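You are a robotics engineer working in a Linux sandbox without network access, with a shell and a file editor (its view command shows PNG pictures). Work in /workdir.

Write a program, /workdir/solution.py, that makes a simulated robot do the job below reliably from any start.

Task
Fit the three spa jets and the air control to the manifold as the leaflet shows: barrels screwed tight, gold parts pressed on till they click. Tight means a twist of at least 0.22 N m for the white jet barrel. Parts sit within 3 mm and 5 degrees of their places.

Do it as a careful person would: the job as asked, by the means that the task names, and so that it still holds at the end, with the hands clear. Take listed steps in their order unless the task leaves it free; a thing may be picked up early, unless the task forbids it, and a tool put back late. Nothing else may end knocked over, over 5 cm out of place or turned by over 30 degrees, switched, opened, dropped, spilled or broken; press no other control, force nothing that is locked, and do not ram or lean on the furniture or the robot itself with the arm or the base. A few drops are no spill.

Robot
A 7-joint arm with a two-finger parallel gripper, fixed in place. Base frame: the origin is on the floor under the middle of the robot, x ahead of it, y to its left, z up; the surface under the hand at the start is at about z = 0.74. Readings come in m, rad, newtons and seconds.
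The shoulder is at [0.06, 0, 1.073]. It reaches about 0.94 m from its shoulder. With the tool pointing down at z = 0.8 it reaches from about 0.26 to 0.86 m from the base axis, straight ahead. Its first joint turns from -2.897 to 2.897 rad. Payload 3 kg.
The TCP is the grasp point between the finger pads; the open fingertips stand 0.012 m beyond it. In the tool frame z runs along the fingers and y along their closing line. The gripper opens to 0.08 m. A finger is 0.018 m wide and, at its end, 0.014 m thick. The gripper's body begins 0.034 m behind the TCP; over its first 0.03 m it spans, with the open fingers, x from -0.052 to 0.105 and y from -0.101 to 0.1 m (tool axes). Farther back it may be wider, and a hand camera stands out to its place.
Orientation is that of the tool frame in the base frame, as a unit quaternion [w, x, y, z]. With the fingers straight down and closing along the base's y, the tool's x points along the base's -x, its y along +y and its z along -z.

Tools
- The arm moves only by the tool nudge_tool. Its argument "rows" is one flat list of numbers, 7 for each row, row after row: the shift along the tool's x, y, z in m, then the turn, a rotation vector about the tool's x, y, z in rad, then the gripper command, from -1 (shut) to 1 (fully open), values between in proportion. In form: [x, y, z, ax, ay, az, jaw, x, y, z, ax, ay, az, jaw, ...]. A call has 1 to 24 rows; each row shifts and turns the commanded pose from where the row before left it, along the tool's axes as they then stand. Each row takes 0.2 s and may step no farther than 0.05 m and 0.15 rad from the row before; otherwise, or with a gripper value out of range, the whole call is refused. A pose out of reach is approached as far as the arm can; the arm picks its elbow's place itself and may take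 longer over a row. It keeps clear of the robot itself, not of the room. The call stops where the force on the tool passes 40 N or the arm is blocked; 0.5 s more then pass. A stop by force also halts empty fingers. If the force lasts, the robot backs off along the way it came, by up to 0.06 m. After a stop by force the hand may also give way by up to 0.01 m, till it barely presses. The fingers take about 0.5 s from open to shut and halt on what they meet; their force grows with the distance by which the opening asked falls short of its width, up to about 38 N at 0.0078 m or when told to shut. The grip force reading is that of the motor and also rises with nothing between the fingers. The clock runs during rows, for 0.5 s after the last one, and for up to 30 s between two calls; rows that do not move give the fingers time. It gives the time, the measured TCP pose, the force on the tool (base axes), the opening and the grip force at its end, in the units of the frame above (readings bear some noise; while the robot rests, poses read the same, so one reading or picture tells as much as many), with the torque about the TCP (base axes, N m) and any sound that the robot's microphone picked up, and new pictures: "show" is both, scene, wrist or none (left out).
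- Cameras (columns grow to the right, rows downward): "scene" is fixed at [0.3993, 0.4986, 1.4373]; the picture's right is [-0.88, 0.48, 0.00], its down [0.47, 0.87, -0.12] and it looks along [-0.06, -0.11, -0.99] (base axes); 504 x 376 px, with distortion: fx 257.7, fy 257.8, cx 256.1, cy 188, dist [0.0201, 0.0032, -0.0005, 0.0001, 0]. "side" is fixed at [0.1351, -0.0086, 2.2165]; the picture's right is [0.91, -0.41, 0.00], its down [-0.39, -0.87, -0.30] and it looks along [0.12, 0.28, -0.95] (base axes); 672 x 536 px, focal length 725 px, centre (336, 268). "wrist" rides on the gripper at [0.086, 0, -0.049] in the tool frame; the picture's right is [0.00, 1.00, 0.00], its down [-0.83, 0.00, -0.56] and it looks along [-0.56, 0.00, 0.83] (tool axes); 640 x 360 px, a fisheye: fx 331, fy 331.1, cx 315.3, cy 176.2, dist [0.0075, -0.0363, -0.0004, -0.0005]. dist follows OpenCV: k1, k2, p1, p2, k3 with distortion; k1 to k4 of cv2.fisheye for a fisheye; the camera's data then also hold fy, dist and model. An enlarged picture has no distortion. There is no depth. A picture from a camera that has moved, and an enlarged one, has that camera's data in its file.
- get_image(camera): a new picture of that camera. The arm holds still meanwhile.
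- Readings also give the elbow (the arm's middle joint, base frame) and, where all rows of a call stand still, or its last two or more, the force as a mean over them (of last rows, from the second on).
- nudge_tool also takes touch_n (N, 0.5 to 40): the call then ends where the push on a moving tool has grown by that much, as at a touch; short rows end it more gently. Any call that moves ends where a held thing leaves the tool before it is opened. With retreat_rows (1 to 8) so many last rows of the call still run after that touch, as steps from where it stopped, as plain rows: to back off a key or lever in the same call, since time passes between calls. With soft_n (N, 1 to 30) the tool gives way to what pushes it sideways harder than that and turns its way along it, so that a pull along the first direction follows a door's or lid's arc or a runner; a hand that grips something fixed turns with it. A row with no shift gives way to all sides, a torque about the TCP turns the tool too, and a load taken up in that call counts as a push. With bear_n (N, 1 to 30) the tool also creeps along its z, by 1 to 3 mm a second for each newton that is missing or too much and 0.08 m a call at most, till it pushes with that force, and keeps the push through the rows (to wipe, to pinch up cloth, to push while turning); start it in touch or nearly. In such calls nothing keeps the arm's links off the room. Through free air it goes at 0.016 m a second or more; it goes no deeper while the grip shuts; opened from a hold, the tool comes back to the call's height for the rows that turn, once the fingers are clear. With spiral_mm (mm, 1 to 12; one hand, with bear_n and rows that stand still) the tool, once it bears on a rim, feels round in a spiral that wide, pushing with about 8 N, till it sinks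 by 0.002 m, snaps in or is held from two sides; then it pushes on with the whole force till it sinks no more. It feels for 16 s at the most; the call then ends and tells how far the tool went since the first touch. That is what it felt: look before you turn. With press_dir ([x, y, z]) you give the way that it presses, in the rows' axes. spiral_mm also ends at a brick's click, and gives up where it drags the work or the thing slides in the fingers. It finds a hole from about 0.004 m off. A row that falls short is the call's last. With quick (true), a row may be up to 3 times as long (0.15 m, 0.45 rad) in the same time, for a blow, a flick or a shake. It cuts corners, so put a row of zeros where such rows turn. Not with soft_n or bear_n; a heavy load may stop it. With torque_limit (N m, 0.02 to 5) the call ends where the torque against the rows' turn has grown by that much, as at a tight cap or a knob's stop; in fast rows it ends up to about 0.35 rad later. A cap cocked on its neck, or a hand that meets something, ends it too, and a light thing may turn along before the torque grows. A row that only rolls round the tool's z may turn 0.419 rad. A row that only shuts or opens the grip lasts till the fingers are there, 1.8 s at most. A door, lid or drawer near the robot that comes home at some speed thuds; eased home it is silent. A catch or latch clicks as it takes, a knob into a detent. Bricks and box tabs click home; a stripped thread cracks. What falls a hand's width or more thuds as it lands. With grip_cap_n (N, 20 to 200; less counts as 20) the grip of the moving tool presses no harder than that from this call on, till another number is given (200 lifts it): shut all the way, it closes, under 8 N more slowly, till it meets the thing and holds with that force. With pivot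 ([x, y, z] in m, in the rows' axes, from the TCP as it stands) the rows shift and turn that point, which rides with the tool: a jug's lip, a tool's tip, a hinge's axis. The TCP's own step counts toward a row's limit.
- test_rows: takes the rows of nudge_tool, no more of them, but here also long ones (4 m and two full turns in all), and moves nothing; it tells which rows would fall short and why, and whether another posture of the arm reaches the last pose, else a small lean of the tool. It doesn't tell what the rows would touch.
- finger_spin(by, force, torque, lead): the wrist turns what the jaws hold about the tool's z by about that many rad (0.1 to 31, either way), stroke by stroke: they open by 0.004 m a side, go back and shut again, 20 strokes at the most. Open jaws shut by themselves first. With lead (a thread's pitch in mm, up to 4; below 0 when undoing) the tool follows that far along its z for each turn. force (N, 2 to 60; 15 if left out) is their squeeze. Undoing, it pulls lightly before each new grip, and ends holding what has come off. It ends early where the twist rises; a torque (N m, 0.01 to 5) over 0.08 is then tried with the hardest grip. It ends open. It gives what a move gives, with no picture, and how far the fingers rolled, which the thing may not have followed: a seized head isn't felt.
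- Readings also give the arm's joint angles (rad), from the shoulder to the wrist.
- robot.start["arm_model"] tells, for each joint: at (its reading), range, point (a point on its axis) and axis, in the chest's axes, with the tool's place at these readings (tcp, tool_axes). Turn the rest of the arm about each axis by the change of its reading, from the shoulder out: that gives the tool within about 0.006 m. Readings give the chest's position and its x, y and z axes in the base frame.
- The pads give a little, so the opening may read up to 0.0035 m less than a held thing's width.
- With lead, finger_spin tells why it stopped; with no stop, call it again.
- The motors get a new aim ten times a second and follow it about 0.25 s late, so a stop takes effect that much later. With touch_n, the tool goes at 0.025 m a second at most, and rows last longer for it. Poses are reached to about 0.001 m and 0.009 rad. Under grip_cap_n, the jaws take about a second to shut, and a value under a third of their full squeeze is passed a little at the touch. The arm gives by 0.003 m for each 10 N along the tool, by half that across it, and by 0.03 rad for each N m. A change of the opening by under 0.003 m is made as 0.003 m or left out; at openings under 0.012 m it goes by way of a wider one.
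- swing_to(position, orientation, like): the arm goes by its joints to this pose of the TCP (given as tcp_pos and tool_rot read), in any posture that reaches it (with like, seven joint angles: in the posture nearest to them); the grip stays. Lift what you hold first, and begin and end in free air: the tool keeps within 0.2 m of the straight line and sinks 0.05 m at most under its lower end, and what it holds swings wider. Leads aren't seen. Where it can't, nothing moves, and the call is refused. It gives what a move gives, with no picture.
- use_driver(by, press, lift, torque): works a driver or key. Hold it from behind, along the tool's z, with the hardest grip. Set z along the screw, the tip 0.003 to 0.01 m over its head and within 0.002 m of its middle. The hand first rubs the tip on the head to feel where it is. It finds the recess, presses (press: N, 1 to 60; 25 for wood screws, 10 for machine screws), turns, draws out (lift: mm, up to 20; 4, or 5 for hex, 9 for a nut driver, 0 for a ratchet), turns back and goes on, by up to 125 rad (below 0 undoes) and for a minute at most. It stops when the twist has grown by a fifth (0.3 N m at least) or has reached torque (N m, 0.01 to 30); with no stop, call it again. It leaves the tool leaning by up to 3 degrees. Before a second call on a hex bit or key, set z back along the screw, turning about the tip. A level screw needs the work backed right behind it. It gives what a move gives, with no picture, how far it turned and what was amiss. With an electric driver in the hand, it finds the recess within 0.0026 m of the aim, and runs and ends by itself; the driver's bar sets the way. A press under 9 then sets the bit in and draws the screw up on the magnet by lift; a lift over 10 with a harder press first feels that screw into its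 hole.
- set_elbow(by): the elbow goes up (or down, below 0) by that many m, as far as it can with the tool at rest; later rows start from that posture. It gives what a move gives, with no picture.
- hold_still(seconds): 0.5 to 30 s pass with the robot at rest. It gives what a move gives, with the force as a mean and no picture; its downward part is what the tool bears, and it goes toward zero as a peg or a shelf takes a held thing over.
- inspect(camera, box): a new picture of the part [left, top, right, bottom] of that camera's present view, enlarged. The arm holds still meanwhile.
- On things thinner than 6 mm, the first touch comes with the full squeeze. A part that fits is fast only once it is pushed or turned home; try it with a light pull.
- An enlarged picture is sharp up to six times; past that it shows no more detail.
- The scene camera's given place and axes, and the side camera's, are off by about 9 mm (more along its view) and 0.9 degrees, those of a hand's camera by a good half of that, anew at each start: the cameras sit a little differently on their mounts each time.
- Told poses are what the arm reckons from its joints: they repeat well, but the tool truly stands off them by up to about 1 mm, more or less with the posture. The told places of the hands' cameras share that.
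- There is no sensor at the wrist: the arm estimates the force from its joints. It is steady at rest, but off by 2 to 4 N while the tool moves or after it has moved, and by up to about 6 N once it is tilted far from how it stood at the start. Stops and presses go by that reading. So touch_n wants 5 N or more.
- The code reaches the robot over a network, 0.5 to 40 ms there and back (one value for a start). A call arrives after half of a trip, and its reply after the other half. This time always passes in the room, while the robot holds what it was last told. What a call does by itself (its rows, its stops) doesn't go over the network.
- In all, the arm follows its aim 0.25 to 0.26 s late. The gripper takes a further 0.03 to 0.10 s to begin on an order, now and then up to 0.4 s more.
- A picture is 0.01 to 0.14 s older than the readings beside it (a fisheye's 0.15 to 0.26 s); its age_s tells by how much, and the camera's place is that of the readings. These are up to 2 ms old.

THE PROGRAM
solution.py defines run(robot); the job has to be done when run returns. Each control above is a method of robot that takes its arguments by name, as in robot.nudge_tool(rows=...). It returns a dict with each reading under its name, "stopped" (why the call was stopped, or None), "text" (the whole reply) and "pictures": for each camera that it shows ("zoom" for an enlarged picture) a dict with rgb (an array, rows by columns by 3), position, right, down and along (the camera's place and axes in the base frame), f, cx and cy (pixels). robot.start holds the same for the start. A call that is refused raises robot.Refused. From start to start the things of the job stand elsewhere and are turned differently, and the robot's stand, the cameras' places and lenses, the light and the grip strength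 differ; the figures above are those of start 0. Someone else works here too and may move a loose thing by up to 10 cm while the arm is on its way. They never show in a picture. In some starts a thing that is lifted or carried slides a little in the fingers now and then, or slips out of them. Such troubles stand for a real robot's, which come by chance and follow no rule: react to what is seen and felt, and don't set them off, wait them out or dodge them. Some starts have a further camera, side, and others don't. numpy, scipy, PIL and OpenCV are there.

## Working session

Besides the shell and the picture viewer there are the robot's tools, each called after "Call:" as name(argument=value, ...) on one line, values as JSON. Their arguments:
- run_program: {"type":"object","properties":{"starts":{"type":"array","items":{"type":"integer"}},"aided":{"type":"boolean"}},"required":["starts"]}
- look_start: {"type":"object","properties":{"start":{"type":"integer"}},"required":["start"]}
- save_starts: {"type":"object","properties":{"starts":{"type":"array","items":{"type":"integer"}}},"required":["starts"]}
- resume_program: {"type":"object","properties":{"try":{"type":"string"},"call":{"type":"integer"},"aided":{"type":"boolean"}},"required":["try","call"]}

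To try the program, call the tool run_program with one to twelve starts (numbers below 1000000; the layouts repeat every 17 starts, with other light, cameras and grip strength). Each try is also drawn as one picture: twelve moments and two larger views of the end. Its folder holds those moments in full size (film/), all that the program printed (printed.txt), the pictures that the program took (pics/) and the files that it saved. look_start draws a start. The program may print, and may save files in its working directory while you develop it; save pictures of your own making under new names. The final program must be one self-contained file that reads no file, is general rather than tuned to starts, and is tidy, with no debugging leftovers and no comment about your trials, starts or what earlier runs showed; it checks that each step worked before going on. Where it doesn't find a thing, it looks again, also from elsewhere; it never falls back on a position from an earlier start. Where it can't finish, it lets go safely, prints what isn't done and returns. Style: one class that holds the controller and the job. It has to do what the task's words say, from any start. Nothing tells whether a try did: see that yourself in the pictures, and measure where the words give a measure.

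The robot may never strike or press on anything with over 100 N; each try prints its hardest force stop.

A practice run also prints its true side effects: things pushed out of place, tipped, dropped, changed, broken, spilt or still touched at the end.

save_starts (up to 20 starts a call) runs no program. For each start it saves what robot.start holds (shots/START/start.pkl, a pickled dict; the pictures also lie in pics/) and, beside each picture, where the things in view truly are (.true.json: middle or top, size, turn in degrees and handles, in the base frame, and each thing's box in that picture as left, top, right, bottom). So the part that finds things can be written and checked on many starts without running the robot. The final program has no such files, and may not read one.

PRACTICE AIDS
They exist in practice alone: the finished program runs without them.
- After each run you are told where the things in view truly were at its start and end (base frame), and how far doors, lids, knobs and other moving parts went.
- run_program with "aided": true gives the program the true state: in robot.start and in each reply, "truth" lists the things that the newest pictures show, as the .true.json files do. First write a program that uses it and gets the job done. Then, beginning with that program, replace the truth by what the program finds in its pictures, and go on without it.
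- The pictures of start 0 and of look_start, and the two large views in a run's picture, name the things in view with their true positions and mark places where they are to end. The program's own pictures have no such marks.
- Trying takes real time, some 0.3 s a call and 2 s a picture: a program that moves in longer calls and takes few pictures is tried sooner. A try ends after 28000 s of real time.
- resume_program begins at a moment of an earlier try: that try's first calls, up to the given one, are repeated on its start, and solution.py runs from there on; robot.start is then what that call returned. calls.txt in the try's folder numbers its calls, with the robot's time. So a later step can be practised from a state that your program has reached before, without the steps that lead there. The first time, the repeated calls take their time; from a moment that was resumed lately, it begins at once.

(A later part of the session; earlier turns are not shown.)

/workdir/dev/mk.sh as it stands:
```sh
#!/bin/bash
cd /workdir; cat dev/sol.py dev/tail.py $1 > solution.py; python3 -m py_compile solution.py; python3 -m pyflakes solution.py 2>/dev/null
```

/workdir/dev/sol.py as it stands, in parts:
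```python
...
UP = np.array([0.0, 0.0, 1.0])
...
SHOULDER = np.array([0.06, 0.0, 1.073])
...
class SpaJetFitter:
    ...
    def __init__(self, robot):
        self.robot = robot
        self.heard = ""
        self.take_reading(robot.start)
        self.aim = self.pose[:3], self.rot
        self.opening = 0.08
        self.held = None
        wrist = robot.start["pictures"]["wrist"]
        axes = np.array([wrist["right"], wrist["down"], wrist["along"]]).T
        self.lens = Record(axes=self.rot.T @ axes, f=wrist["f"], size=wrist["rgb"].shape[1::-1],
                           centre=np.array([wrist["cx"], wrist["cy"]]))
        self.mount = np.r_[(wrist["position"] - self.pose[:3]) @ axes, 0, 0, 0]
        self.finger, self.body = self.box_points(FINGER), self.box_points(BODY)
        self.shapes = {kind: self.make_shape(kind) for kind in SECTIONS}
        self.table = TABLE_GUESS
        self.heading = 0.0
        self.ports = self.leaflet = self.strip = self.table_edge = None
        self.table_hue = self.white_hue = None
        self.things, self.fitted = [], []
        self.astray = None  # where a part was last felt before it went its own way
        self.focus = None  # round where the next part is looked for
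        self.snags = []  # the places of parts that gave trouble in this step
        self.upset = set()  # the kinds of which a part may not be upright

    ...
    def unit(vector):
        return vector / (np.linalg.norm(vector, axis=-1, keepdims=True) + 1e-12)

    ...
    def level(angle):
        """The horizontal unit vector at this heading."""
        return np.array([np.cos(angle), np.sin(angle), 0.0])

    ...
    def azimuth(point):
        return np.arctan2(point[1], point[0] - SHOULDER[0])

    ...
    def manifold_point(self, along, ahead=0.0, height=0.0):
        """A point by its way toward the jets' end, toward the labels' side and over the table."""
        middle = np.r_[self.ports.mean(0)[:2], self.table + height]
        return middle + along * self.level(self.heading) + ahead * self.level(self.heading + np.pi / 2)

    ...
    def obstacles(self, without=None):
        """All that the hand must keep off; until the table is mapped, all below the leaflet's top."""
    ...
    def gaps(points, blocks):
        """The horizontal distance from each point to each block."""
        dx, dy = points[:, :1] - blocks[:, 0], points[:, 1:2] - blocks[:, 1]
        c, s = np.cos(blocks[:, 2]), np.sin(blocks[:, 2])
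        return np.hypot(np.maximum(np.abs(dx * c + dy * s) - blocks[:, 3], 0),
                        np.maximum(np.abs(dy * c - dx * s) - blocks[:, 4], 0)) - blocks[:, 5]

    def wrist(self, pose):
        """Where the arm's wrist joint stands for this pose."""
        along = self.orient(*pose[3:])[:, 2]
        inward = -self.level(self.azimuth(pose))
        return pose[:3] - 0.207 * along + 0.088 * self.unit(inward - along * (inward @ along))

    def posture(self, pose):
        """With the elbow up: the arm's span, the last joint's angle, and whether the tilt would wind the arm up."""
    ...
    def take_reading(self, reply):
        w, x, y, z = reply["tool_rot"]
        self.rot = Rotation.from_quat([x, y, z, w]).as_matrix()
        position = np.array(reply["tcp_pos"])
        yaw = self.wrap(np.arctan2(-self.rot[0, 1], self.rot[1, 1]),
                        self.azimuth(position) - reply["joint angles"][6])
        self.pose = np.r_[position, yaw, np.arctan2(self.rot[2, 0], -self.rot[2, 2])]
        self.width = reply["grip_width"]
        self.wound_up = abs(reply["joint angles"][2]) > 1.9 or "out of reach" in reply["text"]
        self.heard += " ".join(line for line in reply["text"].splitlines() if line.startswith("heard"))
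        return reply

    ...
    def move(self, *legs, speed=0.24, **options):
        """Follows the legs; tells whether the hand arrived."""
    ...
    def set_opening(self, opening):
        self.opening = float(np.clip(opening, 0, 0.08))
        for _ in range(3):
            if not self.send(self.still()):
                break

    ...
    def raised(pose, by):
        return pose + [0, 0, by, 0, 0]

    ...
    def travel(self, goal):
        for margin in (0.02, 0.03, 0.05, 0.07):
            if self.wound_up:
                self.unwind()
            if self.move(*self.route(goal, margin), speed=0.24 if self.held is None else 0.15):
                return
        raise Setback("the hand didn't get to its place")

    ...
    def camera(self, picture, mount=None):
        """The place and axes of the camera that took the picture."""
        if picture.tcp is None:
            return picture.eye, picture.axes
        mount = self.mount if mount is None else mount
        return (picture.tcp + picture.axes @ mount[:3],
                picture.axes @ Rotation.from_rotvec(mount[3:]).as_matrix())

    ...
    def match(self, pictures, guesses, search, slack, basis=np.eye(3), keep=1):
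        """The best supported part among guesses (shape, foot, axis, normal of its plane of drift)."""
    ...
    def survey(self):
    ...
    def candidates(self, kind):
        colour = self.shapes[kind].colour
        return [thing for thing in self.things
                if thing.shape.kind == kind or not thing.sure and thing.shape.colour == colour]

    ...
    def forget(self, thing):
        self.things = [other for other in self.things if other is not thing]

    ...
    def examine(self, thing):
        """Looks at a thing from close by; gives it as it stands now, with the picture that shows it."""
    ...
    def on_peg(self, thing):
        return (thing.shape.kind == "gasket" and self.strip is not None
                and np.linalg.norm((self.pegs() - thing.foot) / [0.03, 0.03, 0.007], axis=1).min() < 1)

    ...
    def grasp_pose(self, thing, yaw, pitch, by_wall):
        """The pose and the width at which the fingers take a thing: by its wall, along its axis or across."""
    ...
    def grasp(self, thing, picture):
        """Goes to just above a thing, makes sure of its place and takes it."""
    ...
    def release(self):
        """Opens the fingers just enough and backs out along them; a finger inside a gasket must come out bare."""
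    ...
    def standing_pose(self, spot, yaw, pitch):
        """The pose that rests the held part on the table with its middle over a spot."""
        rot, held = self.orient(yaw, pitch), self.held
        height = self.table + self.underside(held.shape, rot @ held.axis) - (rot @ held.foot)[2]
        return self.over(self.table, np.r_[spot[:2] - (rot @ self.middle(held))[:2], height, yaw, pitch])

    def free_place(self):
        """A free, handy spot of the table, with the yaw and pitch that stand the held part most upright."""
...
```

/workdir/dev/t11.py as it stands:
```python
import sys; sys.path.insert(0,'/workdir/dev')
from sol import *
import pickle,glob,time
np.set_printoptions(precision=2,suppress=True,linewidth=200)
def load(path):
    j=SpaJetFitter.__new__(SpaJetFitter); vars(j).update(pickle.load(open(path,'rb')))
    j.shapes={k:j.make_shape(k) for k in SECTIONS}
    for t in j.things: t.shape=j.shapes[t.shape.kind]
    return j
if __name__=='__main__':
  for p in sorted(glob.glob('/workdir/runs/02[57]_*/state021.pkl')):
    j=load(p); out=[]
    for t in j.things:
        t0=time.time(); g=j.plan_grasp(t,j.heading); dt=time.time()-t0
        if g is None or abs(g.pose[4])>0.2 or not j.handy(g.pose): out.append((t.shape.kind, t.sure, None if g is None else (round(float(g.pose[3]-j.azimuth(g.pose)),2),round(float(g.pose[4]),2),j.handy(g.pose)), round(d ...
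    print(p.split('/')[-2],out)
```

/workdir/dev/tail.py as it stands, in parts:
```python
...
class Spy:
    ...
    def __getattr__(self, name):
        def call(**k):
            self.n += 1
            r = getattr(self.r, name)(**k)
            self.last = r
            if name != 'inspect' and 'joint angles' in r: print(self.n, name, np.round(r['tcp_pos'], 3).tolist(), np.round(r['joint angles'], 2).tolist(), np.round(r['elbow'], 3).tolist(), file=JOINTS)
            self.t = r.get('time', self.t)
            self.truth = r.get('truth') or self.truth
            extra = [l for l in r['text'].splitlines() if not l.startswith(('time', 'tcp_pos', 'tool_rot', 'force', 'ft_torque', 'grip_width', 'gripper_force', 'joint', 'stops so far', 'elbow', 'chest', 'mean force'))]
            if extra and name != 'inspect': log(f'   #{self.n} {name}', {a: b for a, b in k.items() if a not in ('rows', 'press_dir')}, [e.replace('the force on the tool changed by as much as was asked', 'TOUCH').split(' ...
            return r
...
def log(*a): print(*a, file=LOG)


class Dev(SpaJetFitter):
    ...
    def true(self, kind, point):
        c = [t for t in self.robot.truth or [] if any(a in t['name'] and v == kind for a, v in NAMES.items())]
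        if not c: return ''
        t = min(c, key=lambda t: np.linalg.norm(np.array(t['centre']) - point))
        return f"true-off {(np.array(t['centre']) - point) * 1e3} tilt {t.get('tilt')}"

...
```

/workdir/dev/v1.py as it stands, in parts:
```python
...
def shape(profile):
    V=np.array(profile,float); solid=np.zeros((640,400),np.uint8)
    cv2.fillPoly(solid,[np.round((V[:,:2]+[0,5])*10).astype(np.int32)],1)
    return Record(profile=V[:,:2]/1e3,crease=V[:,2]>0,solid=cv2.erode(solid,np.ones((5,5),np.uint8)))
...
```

View /tmp/a.png

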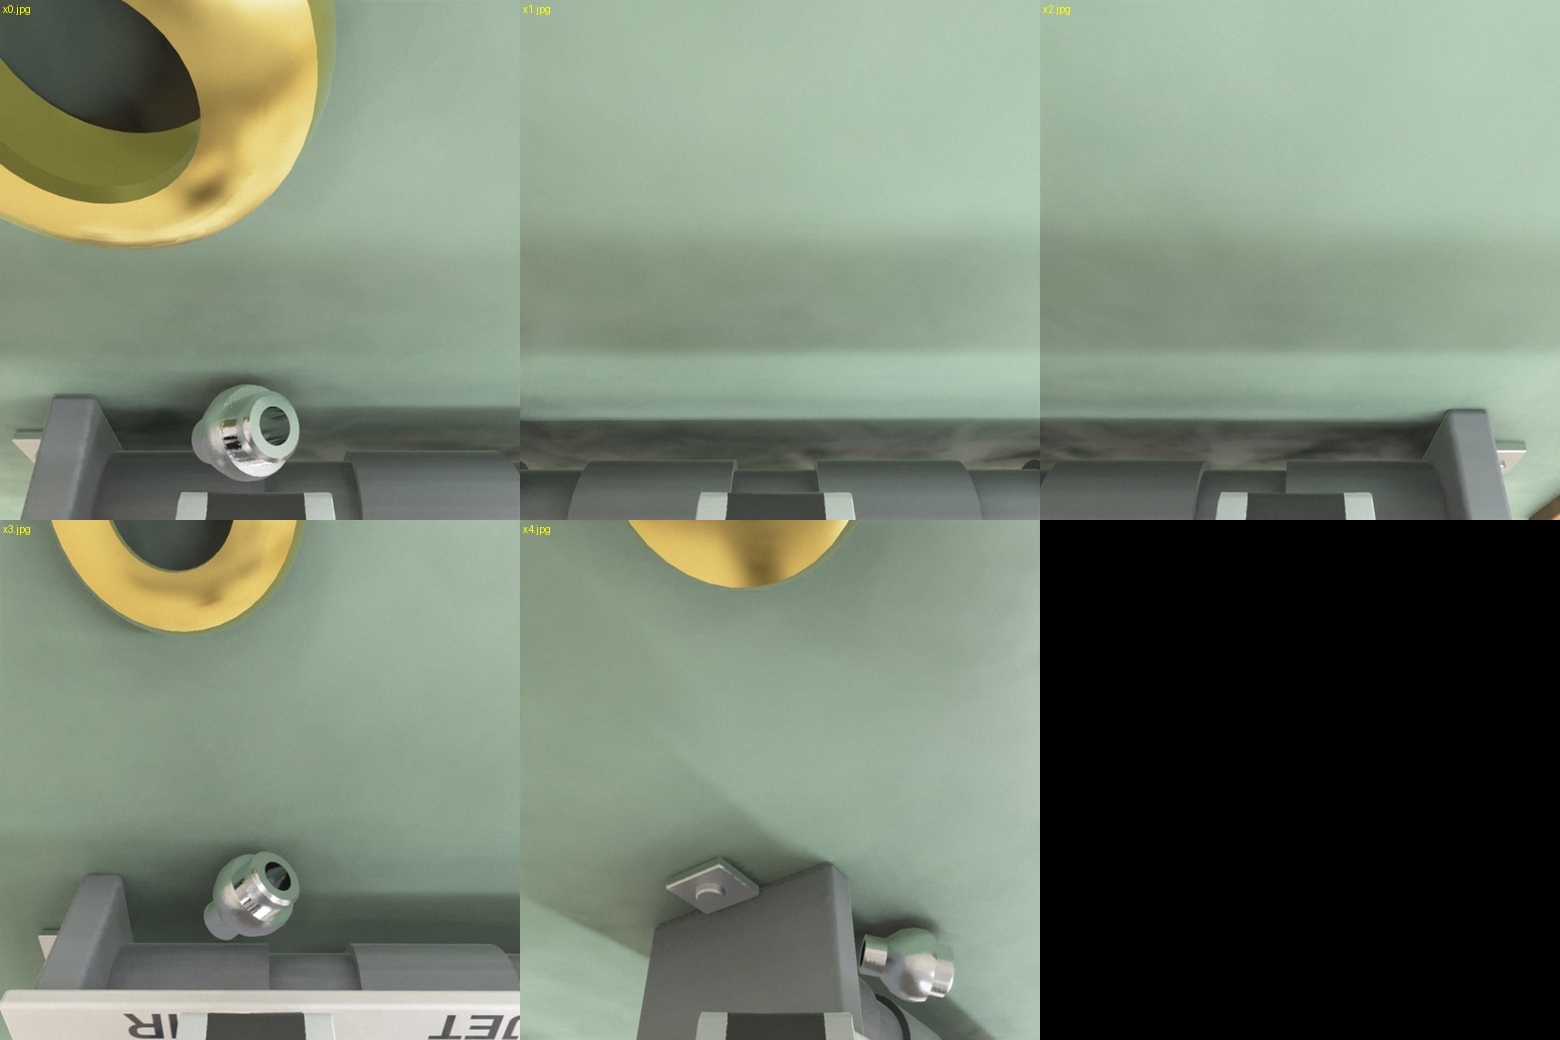

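```bash
cd /workdir; cat > dev/t12.py <<'EOF'
from t11 import *
import __main__
j=load('/workdir/runs/033_start14/state266.pkl')
pics=pickle.load(open('/workdir/runs/035_start14/pics.pkl','rb'))
A,B=j.level(j.heading),j.level(j.heading+np.pi/2); O=j.manifold_point(0)
loc=lambda p:np.array([(p-O)@A,(p-O)@B,p[2]-O[2]])*1e3
def ray(n,u,v):
    p=pics[n]; s=p.rgb.shape[0]/520
    eye,ax=j.camera(p); d=ax@np.r_[(np.array([u,v])*s-p.centre)/p.f,1]
    return loc(eye),np.array([d@A,d@B,d[2]])
def at(n,u,v,axis,val):
    e,d=ray(n,u,v); return e+d*(val-e[axis])/d[axis]
print('eyes',[ray(n,0,0)[0] for n in range(5)])
for name,pts in dict(sleeve=[(0,420,452),(3,420,425)],thin=[(0,310,463),(3,310,433)],first=[(0,150,451),(3,180,424)]).items():
    L=[]
    for n,u,v in pts:
        e,d=ray(n,u,v); d2=d[1:]/np.linalg.norm(d[1:]); nrm=np.array([d2[1],-d2[0]]); nrm*=np.sign(nrm[1]); L.append((nrm[1],nrm@e[1:]))
        print(name,'ray hits table at',at(n,u,v,2,0),'centre plane',at(n,u,v,1,0))
    # nrm_z*h - r = c
    print(name,np.linalg.solve([[L[0][0],-1],[L[1][0],-1]],[L[0][1],L[1][1]]))
print('leg',at(0,55,397,2,0),at(0,97,397,2,0),at(3,85,355,2,0),at(3,122,355,2,0),at(2,410,410,2,0),at(2,446,410,2,0))
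print('plate lower edge',at(3,260,471,1,46), 'sleeve ends',at(0,346,453,1,15),at(0,505,453,1,15),at(0,265,470,1,15))
print('spout', loc(np.array([0.467,0.249,0.753])))
EOF
cd dev; python3 t12.py
```

```text
eyes [array([-98.89, 187.11,  77.19]), array([  1.58, 198.18,  77.21]), array([101.07, 197.37,  76.97]), array([-100.09,  156.17,  150.17]), array([-287.94,  104.23,  100.78])]
sleeve ray hits table at [-35.02  -9.86   0.  ] centre plane [-38.22   0.     3.86]
sleeve ray hits table at [-35.4    3.05   0.  ] centre plane [-34.11   0.    -2.99]
sleeve [26.41 20.99]
thin ray hits table at [-77.31 -21.76   0.  ] centre plane [-79.56   0.     8.04]
thin ray hits table at [-79.44  -1.75   0.  ] centre plane [-79.67   0.     1.66]
thin [29.72 20.33]
first ray hits table at [-140.83   -8.64    0.  ] centre plane [-138.97    0.      3.41]
first ray hits table at [-132.04    3.1     0.  ] centre plane [-132.69    0.     -3.04]
first [24.67 19.78]
leg [-163.57   36.89    0.  ] [-150.18   36.89    0.  ] [-163.88   38.12    0.  ] [-150.36   38.19    0.  ] [152.26  37.45  -0.  ] [164.31  37.59   0.  ]
plate lower edge [-99.88  46.    58.91] sleeve ends [-68.55  15.    10.08] [-13.91  15.    10.12] [-96.37  15.    15.98]
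spout [-104.33   38.77   13.  ]
```

```bash
cd /workdir; cat > dev/x.py <<'EOF'


class X(Dev):
    def check_grip(self): pass

    def take(self, thing, grasp):
        r = self.robot
        pose = self.grasp_pose(thing, *grasp.pose[3:], False)[0]
        self.move(grasp.above + pose - grasp.pose, pose, touch_n=12); self.move(pose, speed=0.02)
        out = []
        def rep(tag):
            l = r.last; w, gf = l['grip_width'], l['gripper_force']
            r.inspect(camera='wrist', box=[255, 150, 375, 270])
            out.append(f"{tag} w{w * 1e3:.1f} f{gf:.0f} " + self.true('gasket', self.pose[:3]).replace('true-off', ''))
        self.set_opening(self.w)
        self.move(self.raised(pose, 0.010), speed=0.02); rep('lift')
        self.set_opening(self.v); rep('shut')
        self.forget(thing)
        self.held = Record(shape=thing.shape, foot=np.array([0, 0, 0.006]), axis=self.unit(UP @ self.rot), width=0.046, by_wall=False, squashed=True)
        place = self.free_place()
        self.travel(self.raised(self.standing_pose(*place), 0.025)); rep('there')
        self.move(self.standing_pose(*place), speed=0.02, touch_n=8)
        t = Record(shape=thing.shape, foot=self.pose[:3] + self.rot @ self.held.foot, axis=UP, sure=False)
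        self.release(); self.things.append(t); rep('down')
        print(f'{self.w * 1e3:.1f} {self.v * 1e3:.0f} p{grasp.pose[4]:.2f}', ' | '.join(out))


def run(robot):
    job = X(Spy(robot))
    job.survey()
    job.focus = job.ports[1]
    k = int(abs(robot.start['pictures']['scene']['position'][0]) * 1e4)
    for n, w in enumerate((0.0453, 0.0449, 0.0445)):
        job.w, job.v = w, (0.034, 0.028, 0.022)[(n + k) % 3]
        try:
            thing, picture = job.examine([t for t in job.candidates('gasket') if job.on_peg(t)][0])
            job.grasp(thing, picture)
        except (Setback, IndexError) as e:
            print('setback', e)
EOF
dev/mk.sh dev/x.py
```

```text
(no output)
```

Call:
run_program(starts=[0,1,2,3,5,10,11,12], aided=true)

```text
start 0: the program ran to its end; ended at 131 s after 83 calls; force stops 0; side effects: none; picture: runs/036_start0/film.png
truly, at the start (base frame, m): black gasket middle [0.207, 0.348, 0.76], turned -15.0 degrees; blue nozzle middle [0.062, 0.459, 0.754], turned -35.0 degrees; silver ball spout middle [0.665, 0.045, 0.756], turned -129.0 degrees; black gasket middle [0.228, 0.425, 0.76], turned -15.0 degrees; blue nozzle middle [0.431, 0.459, 0.754], turned -23.0 degrees; silver ball spout middle [0.631, -0.072, 0.756], turned -118.0 degrees; black gasket middle [0.248, 0.503, 0.76], turned -15.0 degrees; blue nozzle middle [0.305, 0.612, 0.754], turned 34.0 degrees; silver ball spout middle [0.547, 0.434, 0.756], turned -144.0 degrees; red air spool middle [0.773, 0.301, 0.76], turned 47.0 degrees; white jet barrel middle [0.097, 0.676, 0.763], turned -88.0 degrees; gold face ring middle [0.354, 0.234, 0.752], turned 128.0 degrees; white jet barrel middle [0.003, 0.575, 0.763], turned -66.0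 degrees; gold face ring middle [0.467, 0.166, 0.752], turned -51.0 degrees; white jet barrel middle [0.152, 0.759, 0.763], turned -80.0 degrees; gold face ring middle [0.783, 0.158, 0.752], turned 145.0 degrees
truly, at the end (base frame, m): black gasket middle [0.122, 0.53, 0.742], turned 0.0 degrees; blue nozzle middle [0.062, 0.459, 0.754], turned -35.0 degrees; silver ball spout middle [0.665, 0.045, 0.756], turned -129.0 degrees; black gasket middle [0.229, 0.429, 0.761], turned -16.0 degrees; blue nozzle middle [0.431, 0.459, 0.754], turned -23.0 degrees; silver ball spout middle [0.631, -0.072, 0.756], turned -118.0 degrees; black gasket middle [0.249, 0.504, 0.761], turned -14.0 degrees; blue nozzle middle [0.305, 0.612, 0.754], turned 34.0 degrees; silver ball spout middle [0.547, 0.434, 0.756], turned -144.0 degrees; red air spool middle [0.773, 0.301, 0.76], turned 47.0 degrees; white jet barrel middle [0.097, 0.676, 0.763], turned -88.0 degrees; gold face ring middle [0.354, 0.234, 0.752], turned 128.0 degrees; white jet barrel middle [0.003, 0.575, 0.763], turned -66.0 degrees; gold face ring middle [0.467, 0.166, 0.752], turned -51.0 degrees; white jet barrel middle [0.152, 0.759, 0.763], turned -80.0 degrees; gold face ring middle [0.783, 0.158, 0.752], turned 145.0 degrees
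45.3 34 p0.00 lift w45.5 f2  [-0.8  1.1 -7.5] tilt 3 | shut w44.9 f36  [-0.8  1.1 -7.5] tilt 3 | there w32.2 f2  [  1.6   0.2 -12.3] tilt 1 | down w55.2 f0  [  1.6   0.  -19.2] tilt 0
44.9 28 p0.00 lift w45.3 f2  [ -0.8   0.2 -10.4] tilt 5 | shut w44.9 f37  [ -0.8   0.2 -10.4] tilt 5 | there w27.8 f0  [  39.  -115.5  -16.8] tilt 20 | down w55.0 f0  [  38.4 -115.6    1. ] tilt 20
44.5 22 p0.00 lift w45.5 f4  [ 0.2  0.9 -8.8] tilt 0 | shut w44.9 f36  [ 0.2  0.9 -8.9] tilt 0 | there w21.9 f0  [   8.  -205.8  -16.8] tilt 20 | down w54.7 f0  [   8.1 -206.1   -0.1] tilt 20

start 1: the program ran to its end; ended at 130 s after 83 calls; force stops 0; side effects: none; picture: runs/036_start1/film.png
truly, at the start (base frame, m): black gasket middle [0.2, 0.467, 0.76], turned -53.0 degrees; blue nozzle middle [0.084, 0.524, 0.754], turned 55.0 degrees; silver ball spout middle [0.773, 0.064, 0.756], turned 147.0 degrees; black gasket middle [0.264, 0.515, 0.76], turned -53.0 degrees; blue nozzle middle [0.375, 0.273, 0.754], turned -33.0 degrees; silver ball spout middle [0.691, 0.05, 0.756], turned 85.0 degrees; black gasket middle [0.327, 0.563, 0.76], turned -53.0 degrees; blue nozzle middle [0.15, 0.654, 0.754], turned 88.0 degrees; silver ball spout middle [0.696, 0.254, 0.756], turned -73.0 degrees; red air spool middle [0.736, -0.109, 0.76], turned 164.0 degrees; white jet barrel middle [0.317, 0.35, 0.763], turned -107.0 degrees; gold face ring middle [0.562, 0.07, 0.752], turned 161.0 degrees; white jet barrel middle [0.477, 0.471, 0.763], turned -7.0 degrees; gold face ring middle [0.326, 0.224, 0.752], turned 155.0 degrees; white jet barrel middle [0.027, 0.637, 0.763], turned -173.0 degrees; gold face ring middle [0.608, 0.358, 0.752], turned 142.0 degrees
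truly, at the end (base frame, m): black gasket middle [0.197, 0.466, 0.762], turned -29.0 degrees; blue nozzle middle [0.084, 0.524, 0.754], turned 55.0 degrees; silver ball spout middle [0.773, 0.064, 0.756], turned 147.0 degrees; black gasket middle [0.255, 0.527, 0.76], turned -59.0 degrees; blue nozzle middle [0.375, 0.273, 0.754], turned -33.0 degrees; silver ball spout middle [0.691, 0.05, 0.756], turned 85.0 degrees; black gasket middle [0.328, 0.564, 0.76], turned -49.0 degrees; blue nozzle middle [0.15, 0.654, 0.754], turned 88.0 degrees; silver ball spout middle [0.696, 0.254, 0.756], turned -73.0 degrees; red air spool middle [0.736, -0.109, 0.76], turned 164.0 degrees; white jet barrel middle [0.317, 0.35, 0.763], turned -107.0 degrees; gold face ring middle [0.562, 0.07, 0.752], turned 161.0 degrees; white jet barrel middle [0.477, 0.471, 0.763], turned -7.0 degrees; gold face ring middle [0.326, 0.224, 0.752], turned 155.0 degrees; white jet barrel middle [0.027, 0.637, 0.763], turned -173.0 degrees; gold face ring middle [0.608, 0.358, 0.752], turned 142.0 degrees
45.3 22 p0.00 lift w45.6 f2  [-0.6  0.8 -7.8] tilt 3 | shut w44.9 f34  [-0.6  0.8 -7.7] tilt 3 | there w21.8 f0  [-19.  121.9 -16.2] tilt 12 | down w55.0 f0  [-18.5 121.1   1.2] tilt 12
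44.9 34 p0.00 lift w45.6 f3  [-0.2  0.3 -8.1] tilt 1 | shut w44.9 f33  [-0.2  0.3 -8. ] tilt 1 | there w32.8 f0  [ 81.2 -80.2 -18.3] tilt 0 | down w54.6 f0  [ 81.3 -80.2  -0.3] tilt 0
44.5 28 p0.00 lift w45.6 f5  [  0.1   0.6 -12.4] tilt 1 | shut w44.9 f33  [  0.1   0.6 -12.4] tilt 1 | there w28.5 f0  [ 81.9 -80.5 -17.8] tilt 0 | down w55.4 f0  [ 82.1 -80.7  -0.7] tilt 0

start 2: the program ran to its end; ended at 113 s after 63 calls; force stops 0; side effects: none; picture: runs/036_start2/film.png
truly, at the start (base frame, m): black gasket middle [0.218, 0.488, 0.76], turned -46.0 degrees; blue nozzle middle [0.272, 0.4, 0.754], turned 146.0 degrees; silver ball spout middle [0.668, 0.0, 0.756], turned -32.0 degrees; black gasket middle [0.275, 0.544, 0.76], turned -46.0 degrees; blue nozzle middle [0.388, 0.502, 0.754], turned -66.0 degrees; silver ball spout middle [0.621, 0.285, 0.756], turned -159.0 degrees; black gasket middle [0.332, 0.6, 0.76], turned -46.0 degrees; blue nozzle middle [0.127, 0.368, 0.754], turned 70.0 degrees; silver ball spout middle [0.426, 0.454, 0.756], turned -127.0 degrees; red air spool middle [0.702, 0.29, 0.76], turned 14.0 degrees; white jet barrel middle [0.294, 0.734, 0.763], turned 74.0 degrees; gold face ring middle [0.506, 0.065, 0.752], turned 56.0 degrees; white jet barrel middle [0.306, 0.248, 0.763], turned -92.0 degrees; gold face ring middle [0.749, 0.07, 0.752], turned -16.0 degrees; white jet barrel middle [0.094, 0.553, 0.763], turned 67.0 degrees; gold face ring middle [0.48, 0.392, 0.752], turned -153.0 degrees
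truly, at the end (base frame, m): black gasket middle [0.3, 0.591, 0.742], turned -17.0 degrees; blue nozzle middle [0.272, 0.4, 0.754], turned 146.0 degrees; silver ball spout middle [0.668, 0.0, 0.756], turned -32.0 degrees; black gasket middle [0.181, 0.621, 0.76], turned -16.0 degrees; blue nozzle middle [0.388, 0.502, 0.754], turned -66.0 degrees; silver ball spout middle [0.621, 0.285, 0.756], turned -159.0 degrees; black gasket middle [0.203, 0.699, 0.76], turned -15.0 degrees; blue nozzle middle [0.127, 0.368, 0.754], turned 70.0 degrees; silver ball spout middle [0.426, 0.454, 0.756], turned -127.0 degrees; red air spool middle [0.702, 0.29, 0.76], turned 14.0 degrees; white jet barrel middle [0.294, 0.734, 0.763], turned 74.0 degrees; gold face ring middle [0.506, 0.065, 0.752], turned 56.0 degrees; white jet barrel middle [0.306, 0.248, 0.763], turned -92.0 degrees; gold face ring middle [0.749, 0.07, 0.752], turned -16.0 degrees; white jet barrel middle [0.094, 0.553, 0.763], turned 67.0 degrees; gold face ring middle [0.48, 0.392, 0.752], turned -153.0 degrees
45.3 22 p0.00 lift w45.1 f0  [-0.5 -0.1 -4.3] tilt 2 | shut w27.8 f30  [-0.5 -0.1 -6.4] tilt 0 | there w27.8 f31  [-0.9 -0.2 -5.8] tilt 0 | down w55.0 f0  [ -0.8   0.6 -19.8] tilt 0
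setback the gasket is no longer where it was
44.5 28 p0.00 lift w45.3 f3  [ 0.2  0.6 -8.2] tilt 1 | shut w44.9 f30  [ 0.   0.4 -8.1] tilt 1 | there w28.8 f3  [ -0.2   0.2 -12.6] tilt 2 | down w55.0 f0  [ -0.5   0.4 -18.5] tilt 0

start 3: the program ran to its end; ended at 112 s after 63 calls; force stops 0; side effects: none; picture: runs/036_start3/film.png
truly, at the start (base frame, m): black gasket middle [0.156, 0.683, 0.76], turned -77.0 degrees; blue nozzle middle [0.137, 0.803, 0.754], turned -143.0 degrees; silver ball spout middle [0.547, 0.113, 0.756], turned -139.0 degrees; black gasket middle [0.234, 0.702, 0.76], turned -77.0 degrees; blue nozzle middle [0.298, 0.52, 0.754], turned -1.0 degrees; silver ball spout middle [0.461, 0.221, 0.756], turned 134.0 degrees; black gasket middle [0.312, 0.72, 0.76], turned -77.0 degrees; blue nozzle middle [0.388, 0.434, 0.754], turned -125.0 degrees; silver ball spout middle [0.358, 0.393, 0.756], turned 122.0 degrees; red air spool middle [0.555, 0.283, 0.76], turned -117.0 degrees; white jet barrel middle [0.038, 0.753, 0.763], turned 163.0 degrees; gold face ring middle [0.727, 0.164, 0.752], turned -166.0 degrees; white jet barrel middle [0.07, 0.592, 0.763], turned -87.0 degrees; gold face ring middle [0.57, 0.513, 0.752], turned 173.0 degrees; white jet barrel middle [0.392, 0.656, 0.763], turned -40.0 degrees; gold face ring middle [0.737, 0.43, 0.752], turned -4.0 degrees
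truly, at the end (base frame, m): black gasket middle [0.123, 0.529, 0.76], turned -47.0 degrees; blue nozzle middle [0.137, 0.803, 0.754], turned -143.0 degrees; silver ball spout middle [0.547, 0.113, 0.756], turned -139.0 degrees; black gasket middle [0.177, 0.584, 0.762], turned -62.0 degrees; blue nozzle middle [0.298, 0.52, 0.754], turned -1.0 degrees; silver ball spout middle [0.461, 0.221, 0.756], turned 134.0 degrees; black gasket middle [0.24, 0.638, 0.76], turned -47.0 degrees; blue nozzle middle [0.388, 0.434, 0.754], turned -125.0 degrees; silver ball spout middle [0.358, 0.393, 0.756], turned 122.0 degrees; red air spool middle [0.555, 0.283, 0.76], turned -117.0 degrees; white jet barrel middle [0.038, 0.753, 0.763], turned 163.0 degrees; gold face ring middle [0.727, 0.164, 0.752], turned -166.0 degrees; white jet barrel middle [0.062, 0.586, 0.763], turned -96.0 degrees; gold face ring middle [0.57, 0.513, 0.752], turned 173.0 degrees; white jet barrel middle [0.392, 0.656, 0.763], turned -40.0 degrees; gold face ring middle [0.737, 0.43, 0.752], turned -4.0 degrees
45.3 22 p0.00 lift w45.4 f1  [ 0.6  0.5 -3.5] tilt 3 | shut w27.8 f32  [-0.2  0.3 -5.6] tilt 0 | there w27.8 f32  [-0.6 -0.3 -6.2] tilt 0 | down w54.8 f0  [ -0.7   0.  -19.7] tilt 0
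setback the gasket is no longer where it was
44.5 28 p0.00 lift w45.6 f4  [ -0.3  -0.1 -11.4] tilt 1 | shut w44.8 f31  [ -0.2  -0.1 -11.4] tilt 1 | there w28.1 f0  [ 89.  -64.3 -17.8] tilt 0 | down w55.1 f0  [ 89.1 -64.2  -0.4] tilt 0

start 5: the program ran to its end; ended at 117 s after 67 calls; force stops 0; side effects: none; picture: runs/036_start5/film.png
truly, at the start (base frame, m): black gasket middle [0.192, 0.47, 0.76], turned -45.0 degrees; blue nozzle middle [0.362, 0.333, 0.754], turned -37.0 degrees; silver ball spout middle [0.638, -0.026, 0.756], turned 114.0 degrees; black gasket middle [0.248, 0.527, 0.76], turned -45.0 degrees; blue nozzle middle [0.125, 0.539, 0.754], turned -34.0 degrees; silver ball spout middle [0.324, 0.295, 0.756], turned -83.0 degrees; black gasket middle [0.305, 0.583, 0.76], turned -45.0 degrees; blue nozzle middle [0.417, 0.56, 0.754], turned -113.0 degrees; silver ball spout middle [0.569, 0.059, 0.756], turned -42.0 degrees; red air spool middle [0.658, 0.268, 0.76], turned 131.0 degrees; white jet barrel middle [0.029, 0.602, 0.763], turned -140.0 degrees; gold face ring middle [0.77, 0.148, 0.752], turned 117.0 degrees; white jet barrel middle [0.238, 0.844, 0.763], turned -142.0 degrees; gold face ring middle [0.599, 0.167, 0.752], turned 118.0 degrees; white jet barrel middle [0.225, 0.632, 0.763], turned 54.0 degrees; gold face ring middle [0.694, 0.034, 0.752], turned 164.0 degrees
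truly, at the end (base frame, m): black gasket middle [0.102, 0.562, 0.761], turned -60.0 degrees; blue nozzle middle [0.362, 0.333, 0.754], turned -37.0 degrees; silver ball spout middle [0.638, -0.026, 0.756], turned 114.0 degrees; black gasket middle [0.148, 0.624, 0.761], turned -29.0 degrees; blue nozzle middle [0.165, 0.51, 0.754], turned -41.0 degrees; silver ball spout middle [0.324, 0.295, 0.756], turned -83.0 degrees; black gasket middle [0.195, 0.687, 0.761], turned -51.0 degrees; blue nozzle middle [0.417, 0.56, 0.754], turned -113.0 degrees; silver ball spout middle [0.569, 0.059, 0.756], turned -42.0 degrees; red air spool middle [0.658, 0.268, 0.76], turned 131.0 degrees; white jet barrel middle [0.021, 0.608, 0.763], turned -141.0 degrees; gold face ring middle [0.77, 0.148, 0.752], turned 117.0 degrees; white jet barrel middle [0.238, 0.844, 0.763], turned -142.0 degrees; gold face ring middle [0.599, 0.167, 0.752], turned 118.0 degrees; white jet barrel middle [0.088, 0.75, 0.763], turned 56.0 degrees; gold face ring middle [0.694, 0.034, 0.752], turned 164.0 degrees
45.3 22 p0.00 lift w45.2 f1  [ 0.4  0.6 -5.3] tilt 0 | shut w27.7 f41  [ 0.4  0.6 -7.4] tilt 0 | there w22.1 f0  [ 36.8 -30.  -18.4] tilt 30 | down w55.0 f0  [ 38.4 -28.1  -6.5] tilt 29
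setback the gasket is no longer where it was
44.5 28 p0.00 lift w44.7 f3  [ 0.   0.8 -9.1] tilt 1 | shut w44.5 f41  [ 0.   0.8 -9. ] tilt 1 | there w27.2 f0  [-97.6  58.4 -18.4] tilt 28 | down w55.3 f0  [-97.4  58.1  -0.7] tilt 28

start 10: the program ran to its end; ended at 110 s after 65 calls; force stops 0; side effects: none; picture: runs/036_start10/film.png
truly, at the start (base frame, m): black gasket middle [0.46, -0.041, 0.76], turned -131.0 degrees; blue nozzle middle [0.544, 0.038, 0.754], turned -44.0 degrees; silver ball spout middle [0.3, -0.213, 0.756], turned -35.0 degrees; black gasket middle [0.52, -0.093, 0.76], turned -131.0 degrees; blue nozzle middle [0.535, 0.099, 0.754], turned 178.0 degrees; silver ball spout middle [0.096, -0.38, 0.756], turned 57.0 degrees; black gasket middle [0.58, -0.146, 0.76], turned -131.0 degrees; blue nozzle middle [0.688, -0.085, 0.754], turned 93.0 degrees; silver ball spout middle [-0.031, -0.633, 0.756], turned 171.0 degrees; red air spool middle [0.189, -0.614, 0.76], turned 161.0 degrees; white jet barrel middle [0.792, -0.001, 0.763], turned -7.0 degrees; gold face ring middle [0.188, -0.452, 0.752], turned -6.0 degrees; white jet barrel middle [0.397, -0.158, 0.763], turned 98.0 degrees; gold face ring middle [0.326, -0.628, 0.752], turned -128.0 degrees; white jet barrel middle [0.639, 0.072, 0.763], turned 75.0 degrees; gold face ring middle [0.088, -0.698, 0.752], turned -12.0 degrees
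truly, at the end (base frame, m): black gasket middle [0.565, 0.037, 0.76], turned -131.0 degrees; blue nozzle middle [0.584, 0.076, 0.754], turned -27.0 degrees; silver ball spout middle [0.3, -0.213, 0.756], turned -35.0 degrees; black gasket middle [0.625, -0.014, 0.76], turned -129.0 degrees; blue nozzle middle [0.535, 0.099, 0.754], turned 178.0 degrees; silver ball spout middle [0.096, -0.38, 0.756], turned 57.0 degrees; black gasket middle [0.775, -0.135, 0.742], turned -129.0 degrees; blue nozzle middle [0.75, -0.024, 0.754], turned 107.0 degrees; silver ball spout middle [-0.031, -0.633, 0.756], turned 171.0 degrees; red air spool middle [0.189, -0.614, 0.76], turned 161.0 degrees; white jet barrel middle [0.792, -0.001, 0.763], turned -7.0 degrees; gold face ring middle [0.188, -0.452, 0.752], turned -6.0 degrees; white jet barrel middle [0.397, -0.158, 0.763], turned 98.0 degrees; gold face ring middle [0.326, -0.628, 0.752], turned -128.0 degrees; white jet barrel middle [0.639, 0.072, 0.763], turned 75.0 degrees; gold face ring middle [0.088, -0.698, 0.752], turned -12.0 degrees
45.3 28 p0.00 lift w45.2 f0  [ 0.1 -0.1 -2.3] tilt 2 | shut w27.8 f36  [ 0.2 -0.2 -5.3] tilt 0 | there w27.8 f37  [-0.2  0.5 -5.1] tilt 0 | down w54.8 f0  [ -0.1   0.2 -18.8] tilt 0
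setback the gasket is no longer where it was
44.5 34 p0.00 lift w44.7 f0  [-0.2 -0.1 -3.7] tilt 2 | shut w32.5 f1  [-0.2  0.  -4.8] tilt 0 | there w32.5 f2  [ 0.3  0.  -4.9] tilt 0 | down w54.5 f0  [  0.2  -0.2 -19.4] tilt 0

start 11: the program ran to its end; ended at 113 s after 65 calls; force stops 0; side effects: none; picture: runs/036_start11/film.png
truly, at the start (base frame, m): black gasket middle [0.474, 0.391, 0.76], turned -91.0 degrees; blue nozzle middle [0.449, 0.214, 0.754], turned -150.0 degrees; silver ball spout middle [0.692, -0.02, 0.756], turned 76.0 degrees; black gasket middle [0.554, 0.389, 0.76], turned -91.0 degrees; blue nozzle middle [0.728, 0.3, 0.754], turned -131.0 degrees; silver ball spout middle [0.606, -0.233, 0.756], turned -100.0 degrees; black gasket middle [0.634, 0.387, 0.76], turned -91.0 degrees; blue nozzle middle [0.586, 0.47, 0.754], turned -112.0 degrees; silver ball spout middle [0.516, -0.023, 0.756], turned -161.0 degrees; red air spool middle [0.576, -0.428, 0.76], turned 108.0 degrees; white jet barrel middle [0.806, 0.324, 0.763], turned 121.0 degrees; gold face ring middle [0.493, -0.238, 0.752], turned 10.0 degrees; white jet barrel middle [0.532, 0.621, 0.763], turned -149.0 degrees; gold face ring middle [0.434, 0.133, 0.752], turned -16.0 degrees; white jet barrel middle [0.469, 0.473, 0.763], turned 134.0 degrees; gold face ring middle [0.704, 0.086, 0.752], turned -166.0 degrees
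truly, at the end (base frame, m): black gasket middle [0.437, 0.445, 0.76], turned -93.0 degrees; blue nozzle middle [0.449, 0.214, 0.754], turned -150.0 degrees; silver ball spout middle [0.692, -0.02, 0.756], turned 76.0 degrees; black gasket middle [0.445, 0.31, 0.742], turned -126.0 degrees; blue nozzle middle [0.728, 0.3, 0.754], turned -131.0 degrees; silver ball spout middle [0.606, -0.233, 0.756], turned -100.0 degrees; black gasket middle [0.447, 0.581, 0.742], turned -134.0 degrees; blue nozzle middle [0.556, 0.514, 0.754], turned -23.0 degrees; silver ball spout middle [0.516, -0.023, 0.756], turned -161.0 degrees; red air spool middle [0.576, -0.428, 0.76], turned 108.0 degrees; white jet barrel middle [0.806, 0.324, 0.763], turned 121.0 degrees; gold face ring middle [0.493, -0.238, 0.752], turned 10.0 degrees; white jet barrel middle [0.532, 0.621, 0.763], turned -149.0 degrees; gold face ring middle [0.434, 0.133, 0.752], turned -16.0 degrees; white jet barrel middle [0.456, 0.514, 0.763], turned 144.0 degrees; gold face ring middle [0.704, 0.086, 0.752], turned -166.0 degrees
45.3 22 p0.00 lift w45.1 f0  [-0.9 -0.2 -6.2] tilt 3 | shut w27.7 f39  [-0.8 -0.2 -7.5] tilt 0 | there w23.1 f11  [  0.3   2.  -10.9] tilt 21 | down w55.0 f0  [  1.3   0.8 -19.2] tilt 0
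setback the gasket is no longer where it was
44.5 28 p0.00 lift w44.4 f2  [-1.2  0.3 -7.7] tilt 0 | shut w44.9 f40  [-1.2  0.3 -7.7] tilt 0 | there w26.4 f6  [-0.4 -0.2 -9.6] tilt 0 | down w55.2 f0  [ -0.3   0.4 -19.1] tilt 0

start 12: the program ran to its end; ended at 120 s after 67 calls; force stops 1, the hardest at 40 N; side effects: none; picture: runs/036_start12/film.png
truly, at the start (base frame, m): black gasket middle [0.273, 0.577, 0.76], turned -32.0 degrees; blue nozzle middle [0.353, 0.829, 0.754], turned 135.0 degrees; silver ball spout middle [0.526, 0.267, 0.756], turned -140.0 degrees; black gasket middle [0.315, 0.645, 0.76], turned -32.0 degrees; blue nozzle middle [0.111, 0.801, 0.754], turned 1.0 degrees; silver ball spout middle [0.481, 0.517, 0.756], turned 159.0 degrees; black gasket middle [0.357, 0.713, 0.76], turned -32.0 degrees; blue nozzle middle [0.412, 0.592, 0.754], turned -121.0 degrees; silver ball spout middle [0.574, 0.095, 0.756], turned 144.0 degrees; red air spool middle [0.735, 0.228, 0.76], turned 65.0 degrees; white jet barrel middle [0.226, 0.771, 0.763], turned 11.0 degrees; gold face ring middle [0.712, -0.014, 0.752], turned -9.0 degrees; white jet barrel middle [0.088, 0.619, 0.763], turned 16.0 degrees; gold face ring middle [0.674, 0.144, 0.752], turned -65.0 degrees; white jet barrel middle [0.467, 0.641, 0.763], turned -165.0 degrees; gold face ring middle [0.438, 0.329, 0.752], turned 165.0 degrees
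truly, at the end (base frame, m): black gasket middle [0.229, 0.587, 0.76], turned 29.0 degrees; blue nozzle middle [0.353, 0.829, 0.754], turned 135.0 degrees; silver ball spout middle [0.526, 0.267, 0.756], turned -140.0 degrees; black gasket middle [0.19, 0.657, 0.76], turned 44.0 degrees; blue nozzle middle [0.111, 0.801, 0.754], turned 1.0 degrees; silver ball spout middle [0.481, 0.517, 0.756], turned 159.0 degrees; black gasket middle [0.153, 0.728, 0.76], turned 29.0 degrees; blue nozzle middle [0.412, 0.592, 0.754], turned -121.0 degrees; silver ball spout middle [0.574, 0.095, 0.756], turned 144.0 degrees; red air spool middle [0.735, 0.228, 0.76], turned 65.0 degrees; white jet barrel middle [0.155, 0.8, 0.763], turned -48.0 degrees; gold face ring middle [0.712, -0.014, 0.752], turned -9.0 degrees; white jet barrel middle [0.088, 0.619, 0.763], turned 16.0 degrees; gold face ring middle [0.674, 0.144, 0.752], turned -65.0 degrees; white jet barrel middle [0.467, 0.641, 0.763], turned -165.0 degrees; gold face ring middle [0.438, 0.329, 0.752], turned 165.0 degrees
45.3 22 p0.00 lift w45.0 f1  [-3.7  2.1 -6.1] tilt 6 | shut w27.9 f26  [-4.5  2.  -6.8] tilt 1 | there w27.9 f26  [-4.2 -1.8 -6.5] tilt 0 | down w54.9 f0  [ -4.1  -2.1 -20.8] tilt 0
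setback the gasket is no longer where it was
44.5 28 p0.00 lift w45.0 f0  [ -4.8  -1.7 -11.1] tilt 0 | shut w44.3 f40  [ -4.8  -1.7 -11.1] tilt 0 | there w27.4 f0  [-124.9  -31.9  -17.2] tilt 0 | down w55.4 f0  [-125.1  -32.     0.6] tilt 0
```

```bash
cd /workdir; ls runs/033_start7/state3[4-6]*; grep -E "^26[45] " runs/033_start14/joints.txt; cat > dev/t12.py <<'EOF'
from t11 import *
j=load('/workdir/runs/033_start7/state362.pkl')
print(j.pose, j.heading, j.ports, j.leaflet, j.posture(j.pose))
w=j.wrist(j.pose); e=np.array([0.358,-0.129,1.111]); print('wrist',w,np.linalg.norm(e-w), np.linalg.norm(e-SHOULDER))
B=j.obstacles()
for s in np.linspace(0,1,11):
    p=w+s*(e-w); g=j.gaps(p[None],B)[0]; d=np.hypot(np.maximum(g,0),np.maximum(p[2]-B[:,6],0)); k=d.argmin(); print(round(s,1),p,round(d[k]*1e3),B[k])
a=j.unit(w-SHOULDER); up=j.unit(UP-a*(a@UP)); o=e-SHOULDER; print('swivel',np.arctan2(o@np.cross(a,up),o@up))
import glob,re
# swivel statistics
sw=[]
for f in glob.glob('/workdir/runs/033_*/joints.txt'):
    for l in open(f):
        t,q,e=[np.array(eval(x)) for x in re.findall(r'\[.*?\]',l)]
        az=j.azimuth(t); n=j.level(az+np.pi/2); o=e-SHOULDER
        sw.append((o@n,e[2],t[2]))
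sw=np.array(sw); print(np.percentile(np.abs(sw[:,0]),[50,90,97,99,100]), np.percentile(sw[:,1],[0,1,3,10,50]))
EOF
cd dev; python3 t12.py; python3 -c "
import pickle,glob
s=pickle.load(open(glob.glob('/workdir/shots/*/start.pkl')[0],'rb')); print(s['arm_model'])"
```

```text
runs/033_start7/state342.pkl
runs/033_start7/state362.pkl
runs/033_start7/state366.pkl
264 nudge_tool [0.536, 0.02, 0.778] [0.44, 0.44, -0.32, 2.43, 0.43, 0.32, -2.63] [0.257, 0.063, 1.326]
265 nudge_tool [0.416, 0.267, 0.869] [1.05, 0.09, -0.4, 2.58, 0.06, 0.48, -1.75] [0.14, 0.076, 1.38]
[ 0.12 -0.59  0.8   0.26  0.9 ] 0.7849318585743053 [[ 0.3  -0.4   0.8 ]
 [ 0.36 -0.34  0.8 ]
 [ 0.41 -0.29  0.8 ]
 [ 0.47 -0.23  0.8 ]] (array([ 0.5 , -0.53,  0.74]), np.float64(0.9245581987338516)) (np.float64(0.5225015920031633), np.float64(-0.6166153294662904), np.False_)
wrist [ 0.26 -0.46  0.92] 0.39411516481504644 0.32693883219954156
0.0 [ 0.26 -0.46  0.92] 114 [ 0.3  -0.4   0.    0.    0.    0.02  0.82]
0.1 [ 0.27 -0.43  0.94] 118 [ 0.36 -0.34  0.    0.    0.    0.03  0.87]
0.2 [ 0.28 -0.39  0.96] 112 [ 0.36 -0.34  0.    0.    0.    0.03  0.87]
0.3 [ 0.29 -0.36  0.98] 116 [ 0.36 -0.34  0.    0.    0.    0.01  0.88]
0.4 [ 0.3  -0.33  1.  ] 129 [ 0.36 -0.34  0.    0.    0.    0.01  0.88]
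0.5 [ 0.31 -0.29  1.02] 150 [ 0.36 -0.34  0.    0.    0.    0.01  0.88]
0.6 [ 0.32 -0.26  1.04] 176 [ 0.36 -0.34  0.    0.    0.    0.01  0.88]
0.7 [ 0.33 -0.23  1.05] 198 [ 0.41 -0.29  0.    0.    0.    0.01  0.88]
0.8 [ 0.34 -0.2   1.07] 222 [ 0.41 -0.29  0.    0.    0.    0.01  0.88]
0.9 [ 0.35 -0.16  1.09] 249 [ 0.41 -0.29  0.    0.    0.    0.01  0.88]
1.0 [ 0.36 -0.13  1.11] 271 [ 0.47 -0.23  0.    0.    0.    0.01  0.88]
swivel -1.130545828446064
[0.02 0.07 0.09 0.27 0.29] [1.06 1.11 1.14 1.21 1.34]
{'at': [1.31615, -0.21537, 0.01134, 2.42775, 0.00314, 0.92869, 1.32505], 'range': [[-2.86234, 2.86234], [-1.72788, 1.72788], [-2.86234, 2.86234], [0.10472, 3.03687], [-2.86234, 2.86234], [-0.57596, 3.12414], [-3.64774, 2.07694]], 'point': [[0.06, 0.0, 0.0], [0.06, 0.0, 0.0], [0.043, -0.0654, 0.3087], [0.0624, 0.0129, 0.3263], [0.1489, 0.3592, 0.1626], [0.1489, 0.3592, 0.1626], [0.1702, 0.4447, 0.0556]], 'axis': [[0.0, 0.0, 1.0], [-0.9677, 0.2519, 0.0], [-0.0538, -0.2068, 0.9769], [-0.9705, 0.2412, -0.0024], [0.1946, 0.7771, -0.5985], [-0.97, 0.243, 0.0001], [0.0, 0.0005, -1.0]], 'slides': [False, False, False, False, False, False, False], 'tcp': [0.1702, 0.4447, -0.0444], 'tool_axes': [[-1.0, -0.0002, 0.0], [-0.0002, 1.0, 0.0005], [0.0, 0.0005, -1.0]]}
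```

```bash
cd /workdir; python3 - <<'EOF'
import glob,re,numpy as np,collections
good=collections.defaultdict(list);bad=collections.defaultdict(list)
for f in glob.glob('runs/0[23]*/log.txt'):
    best={}
    for l in open(f):
        m=re.match(r'#(\d+) t=\d+ loose (\w+) s=([\d.]+).*true-off \[(.*?)\]',l)
        if m:
            n,k,s,o=m.groups(); o=np.linalg.norm([float(x) for x in o.split()])
            if float(s)>best.get(n,(0,))[0]: best[n]=(float(s),k,o)
    for s,k,o in best.values(): (good if o<3.5 else bad)[k].append(s)
for k in set(good)|set(bad): print(k,'good',len(good[k]),sorted(good[k])[:14],'| bad',len(bad[k]),sorted(bad[k])[-14:])
EOF
```

```text
ring good 1 [0.95] | bad 0 []
gasket good 97 [0.41, 0.41, 0.43, 0.45, 0.45, 0.46, 0.5, 0.57, 0.57, 0.6, 0.61, 0.61, 0.61, 0.62] | bad 28 [0.43, 0.43, 0.43, 0.44, 0.44, 0.45, 0.45, 0.45, 0.46, 0.46, 0.46, 0.47, 0.47, 0.5]
barrel good 5 [0.92, 0.92, 0.93, 0.93, 0.94] | bad 0 []
spout good 4 [0.63, 0.66, 0.73, 0.88] | bad 8 [0.42, 0.43, 0.45, 0.54, 0.55, 0.56, 0.58, 0.6]
spool good 5 [0.63, 0.89, 0.93, 0.95, 0.95] | bad 0 []
```

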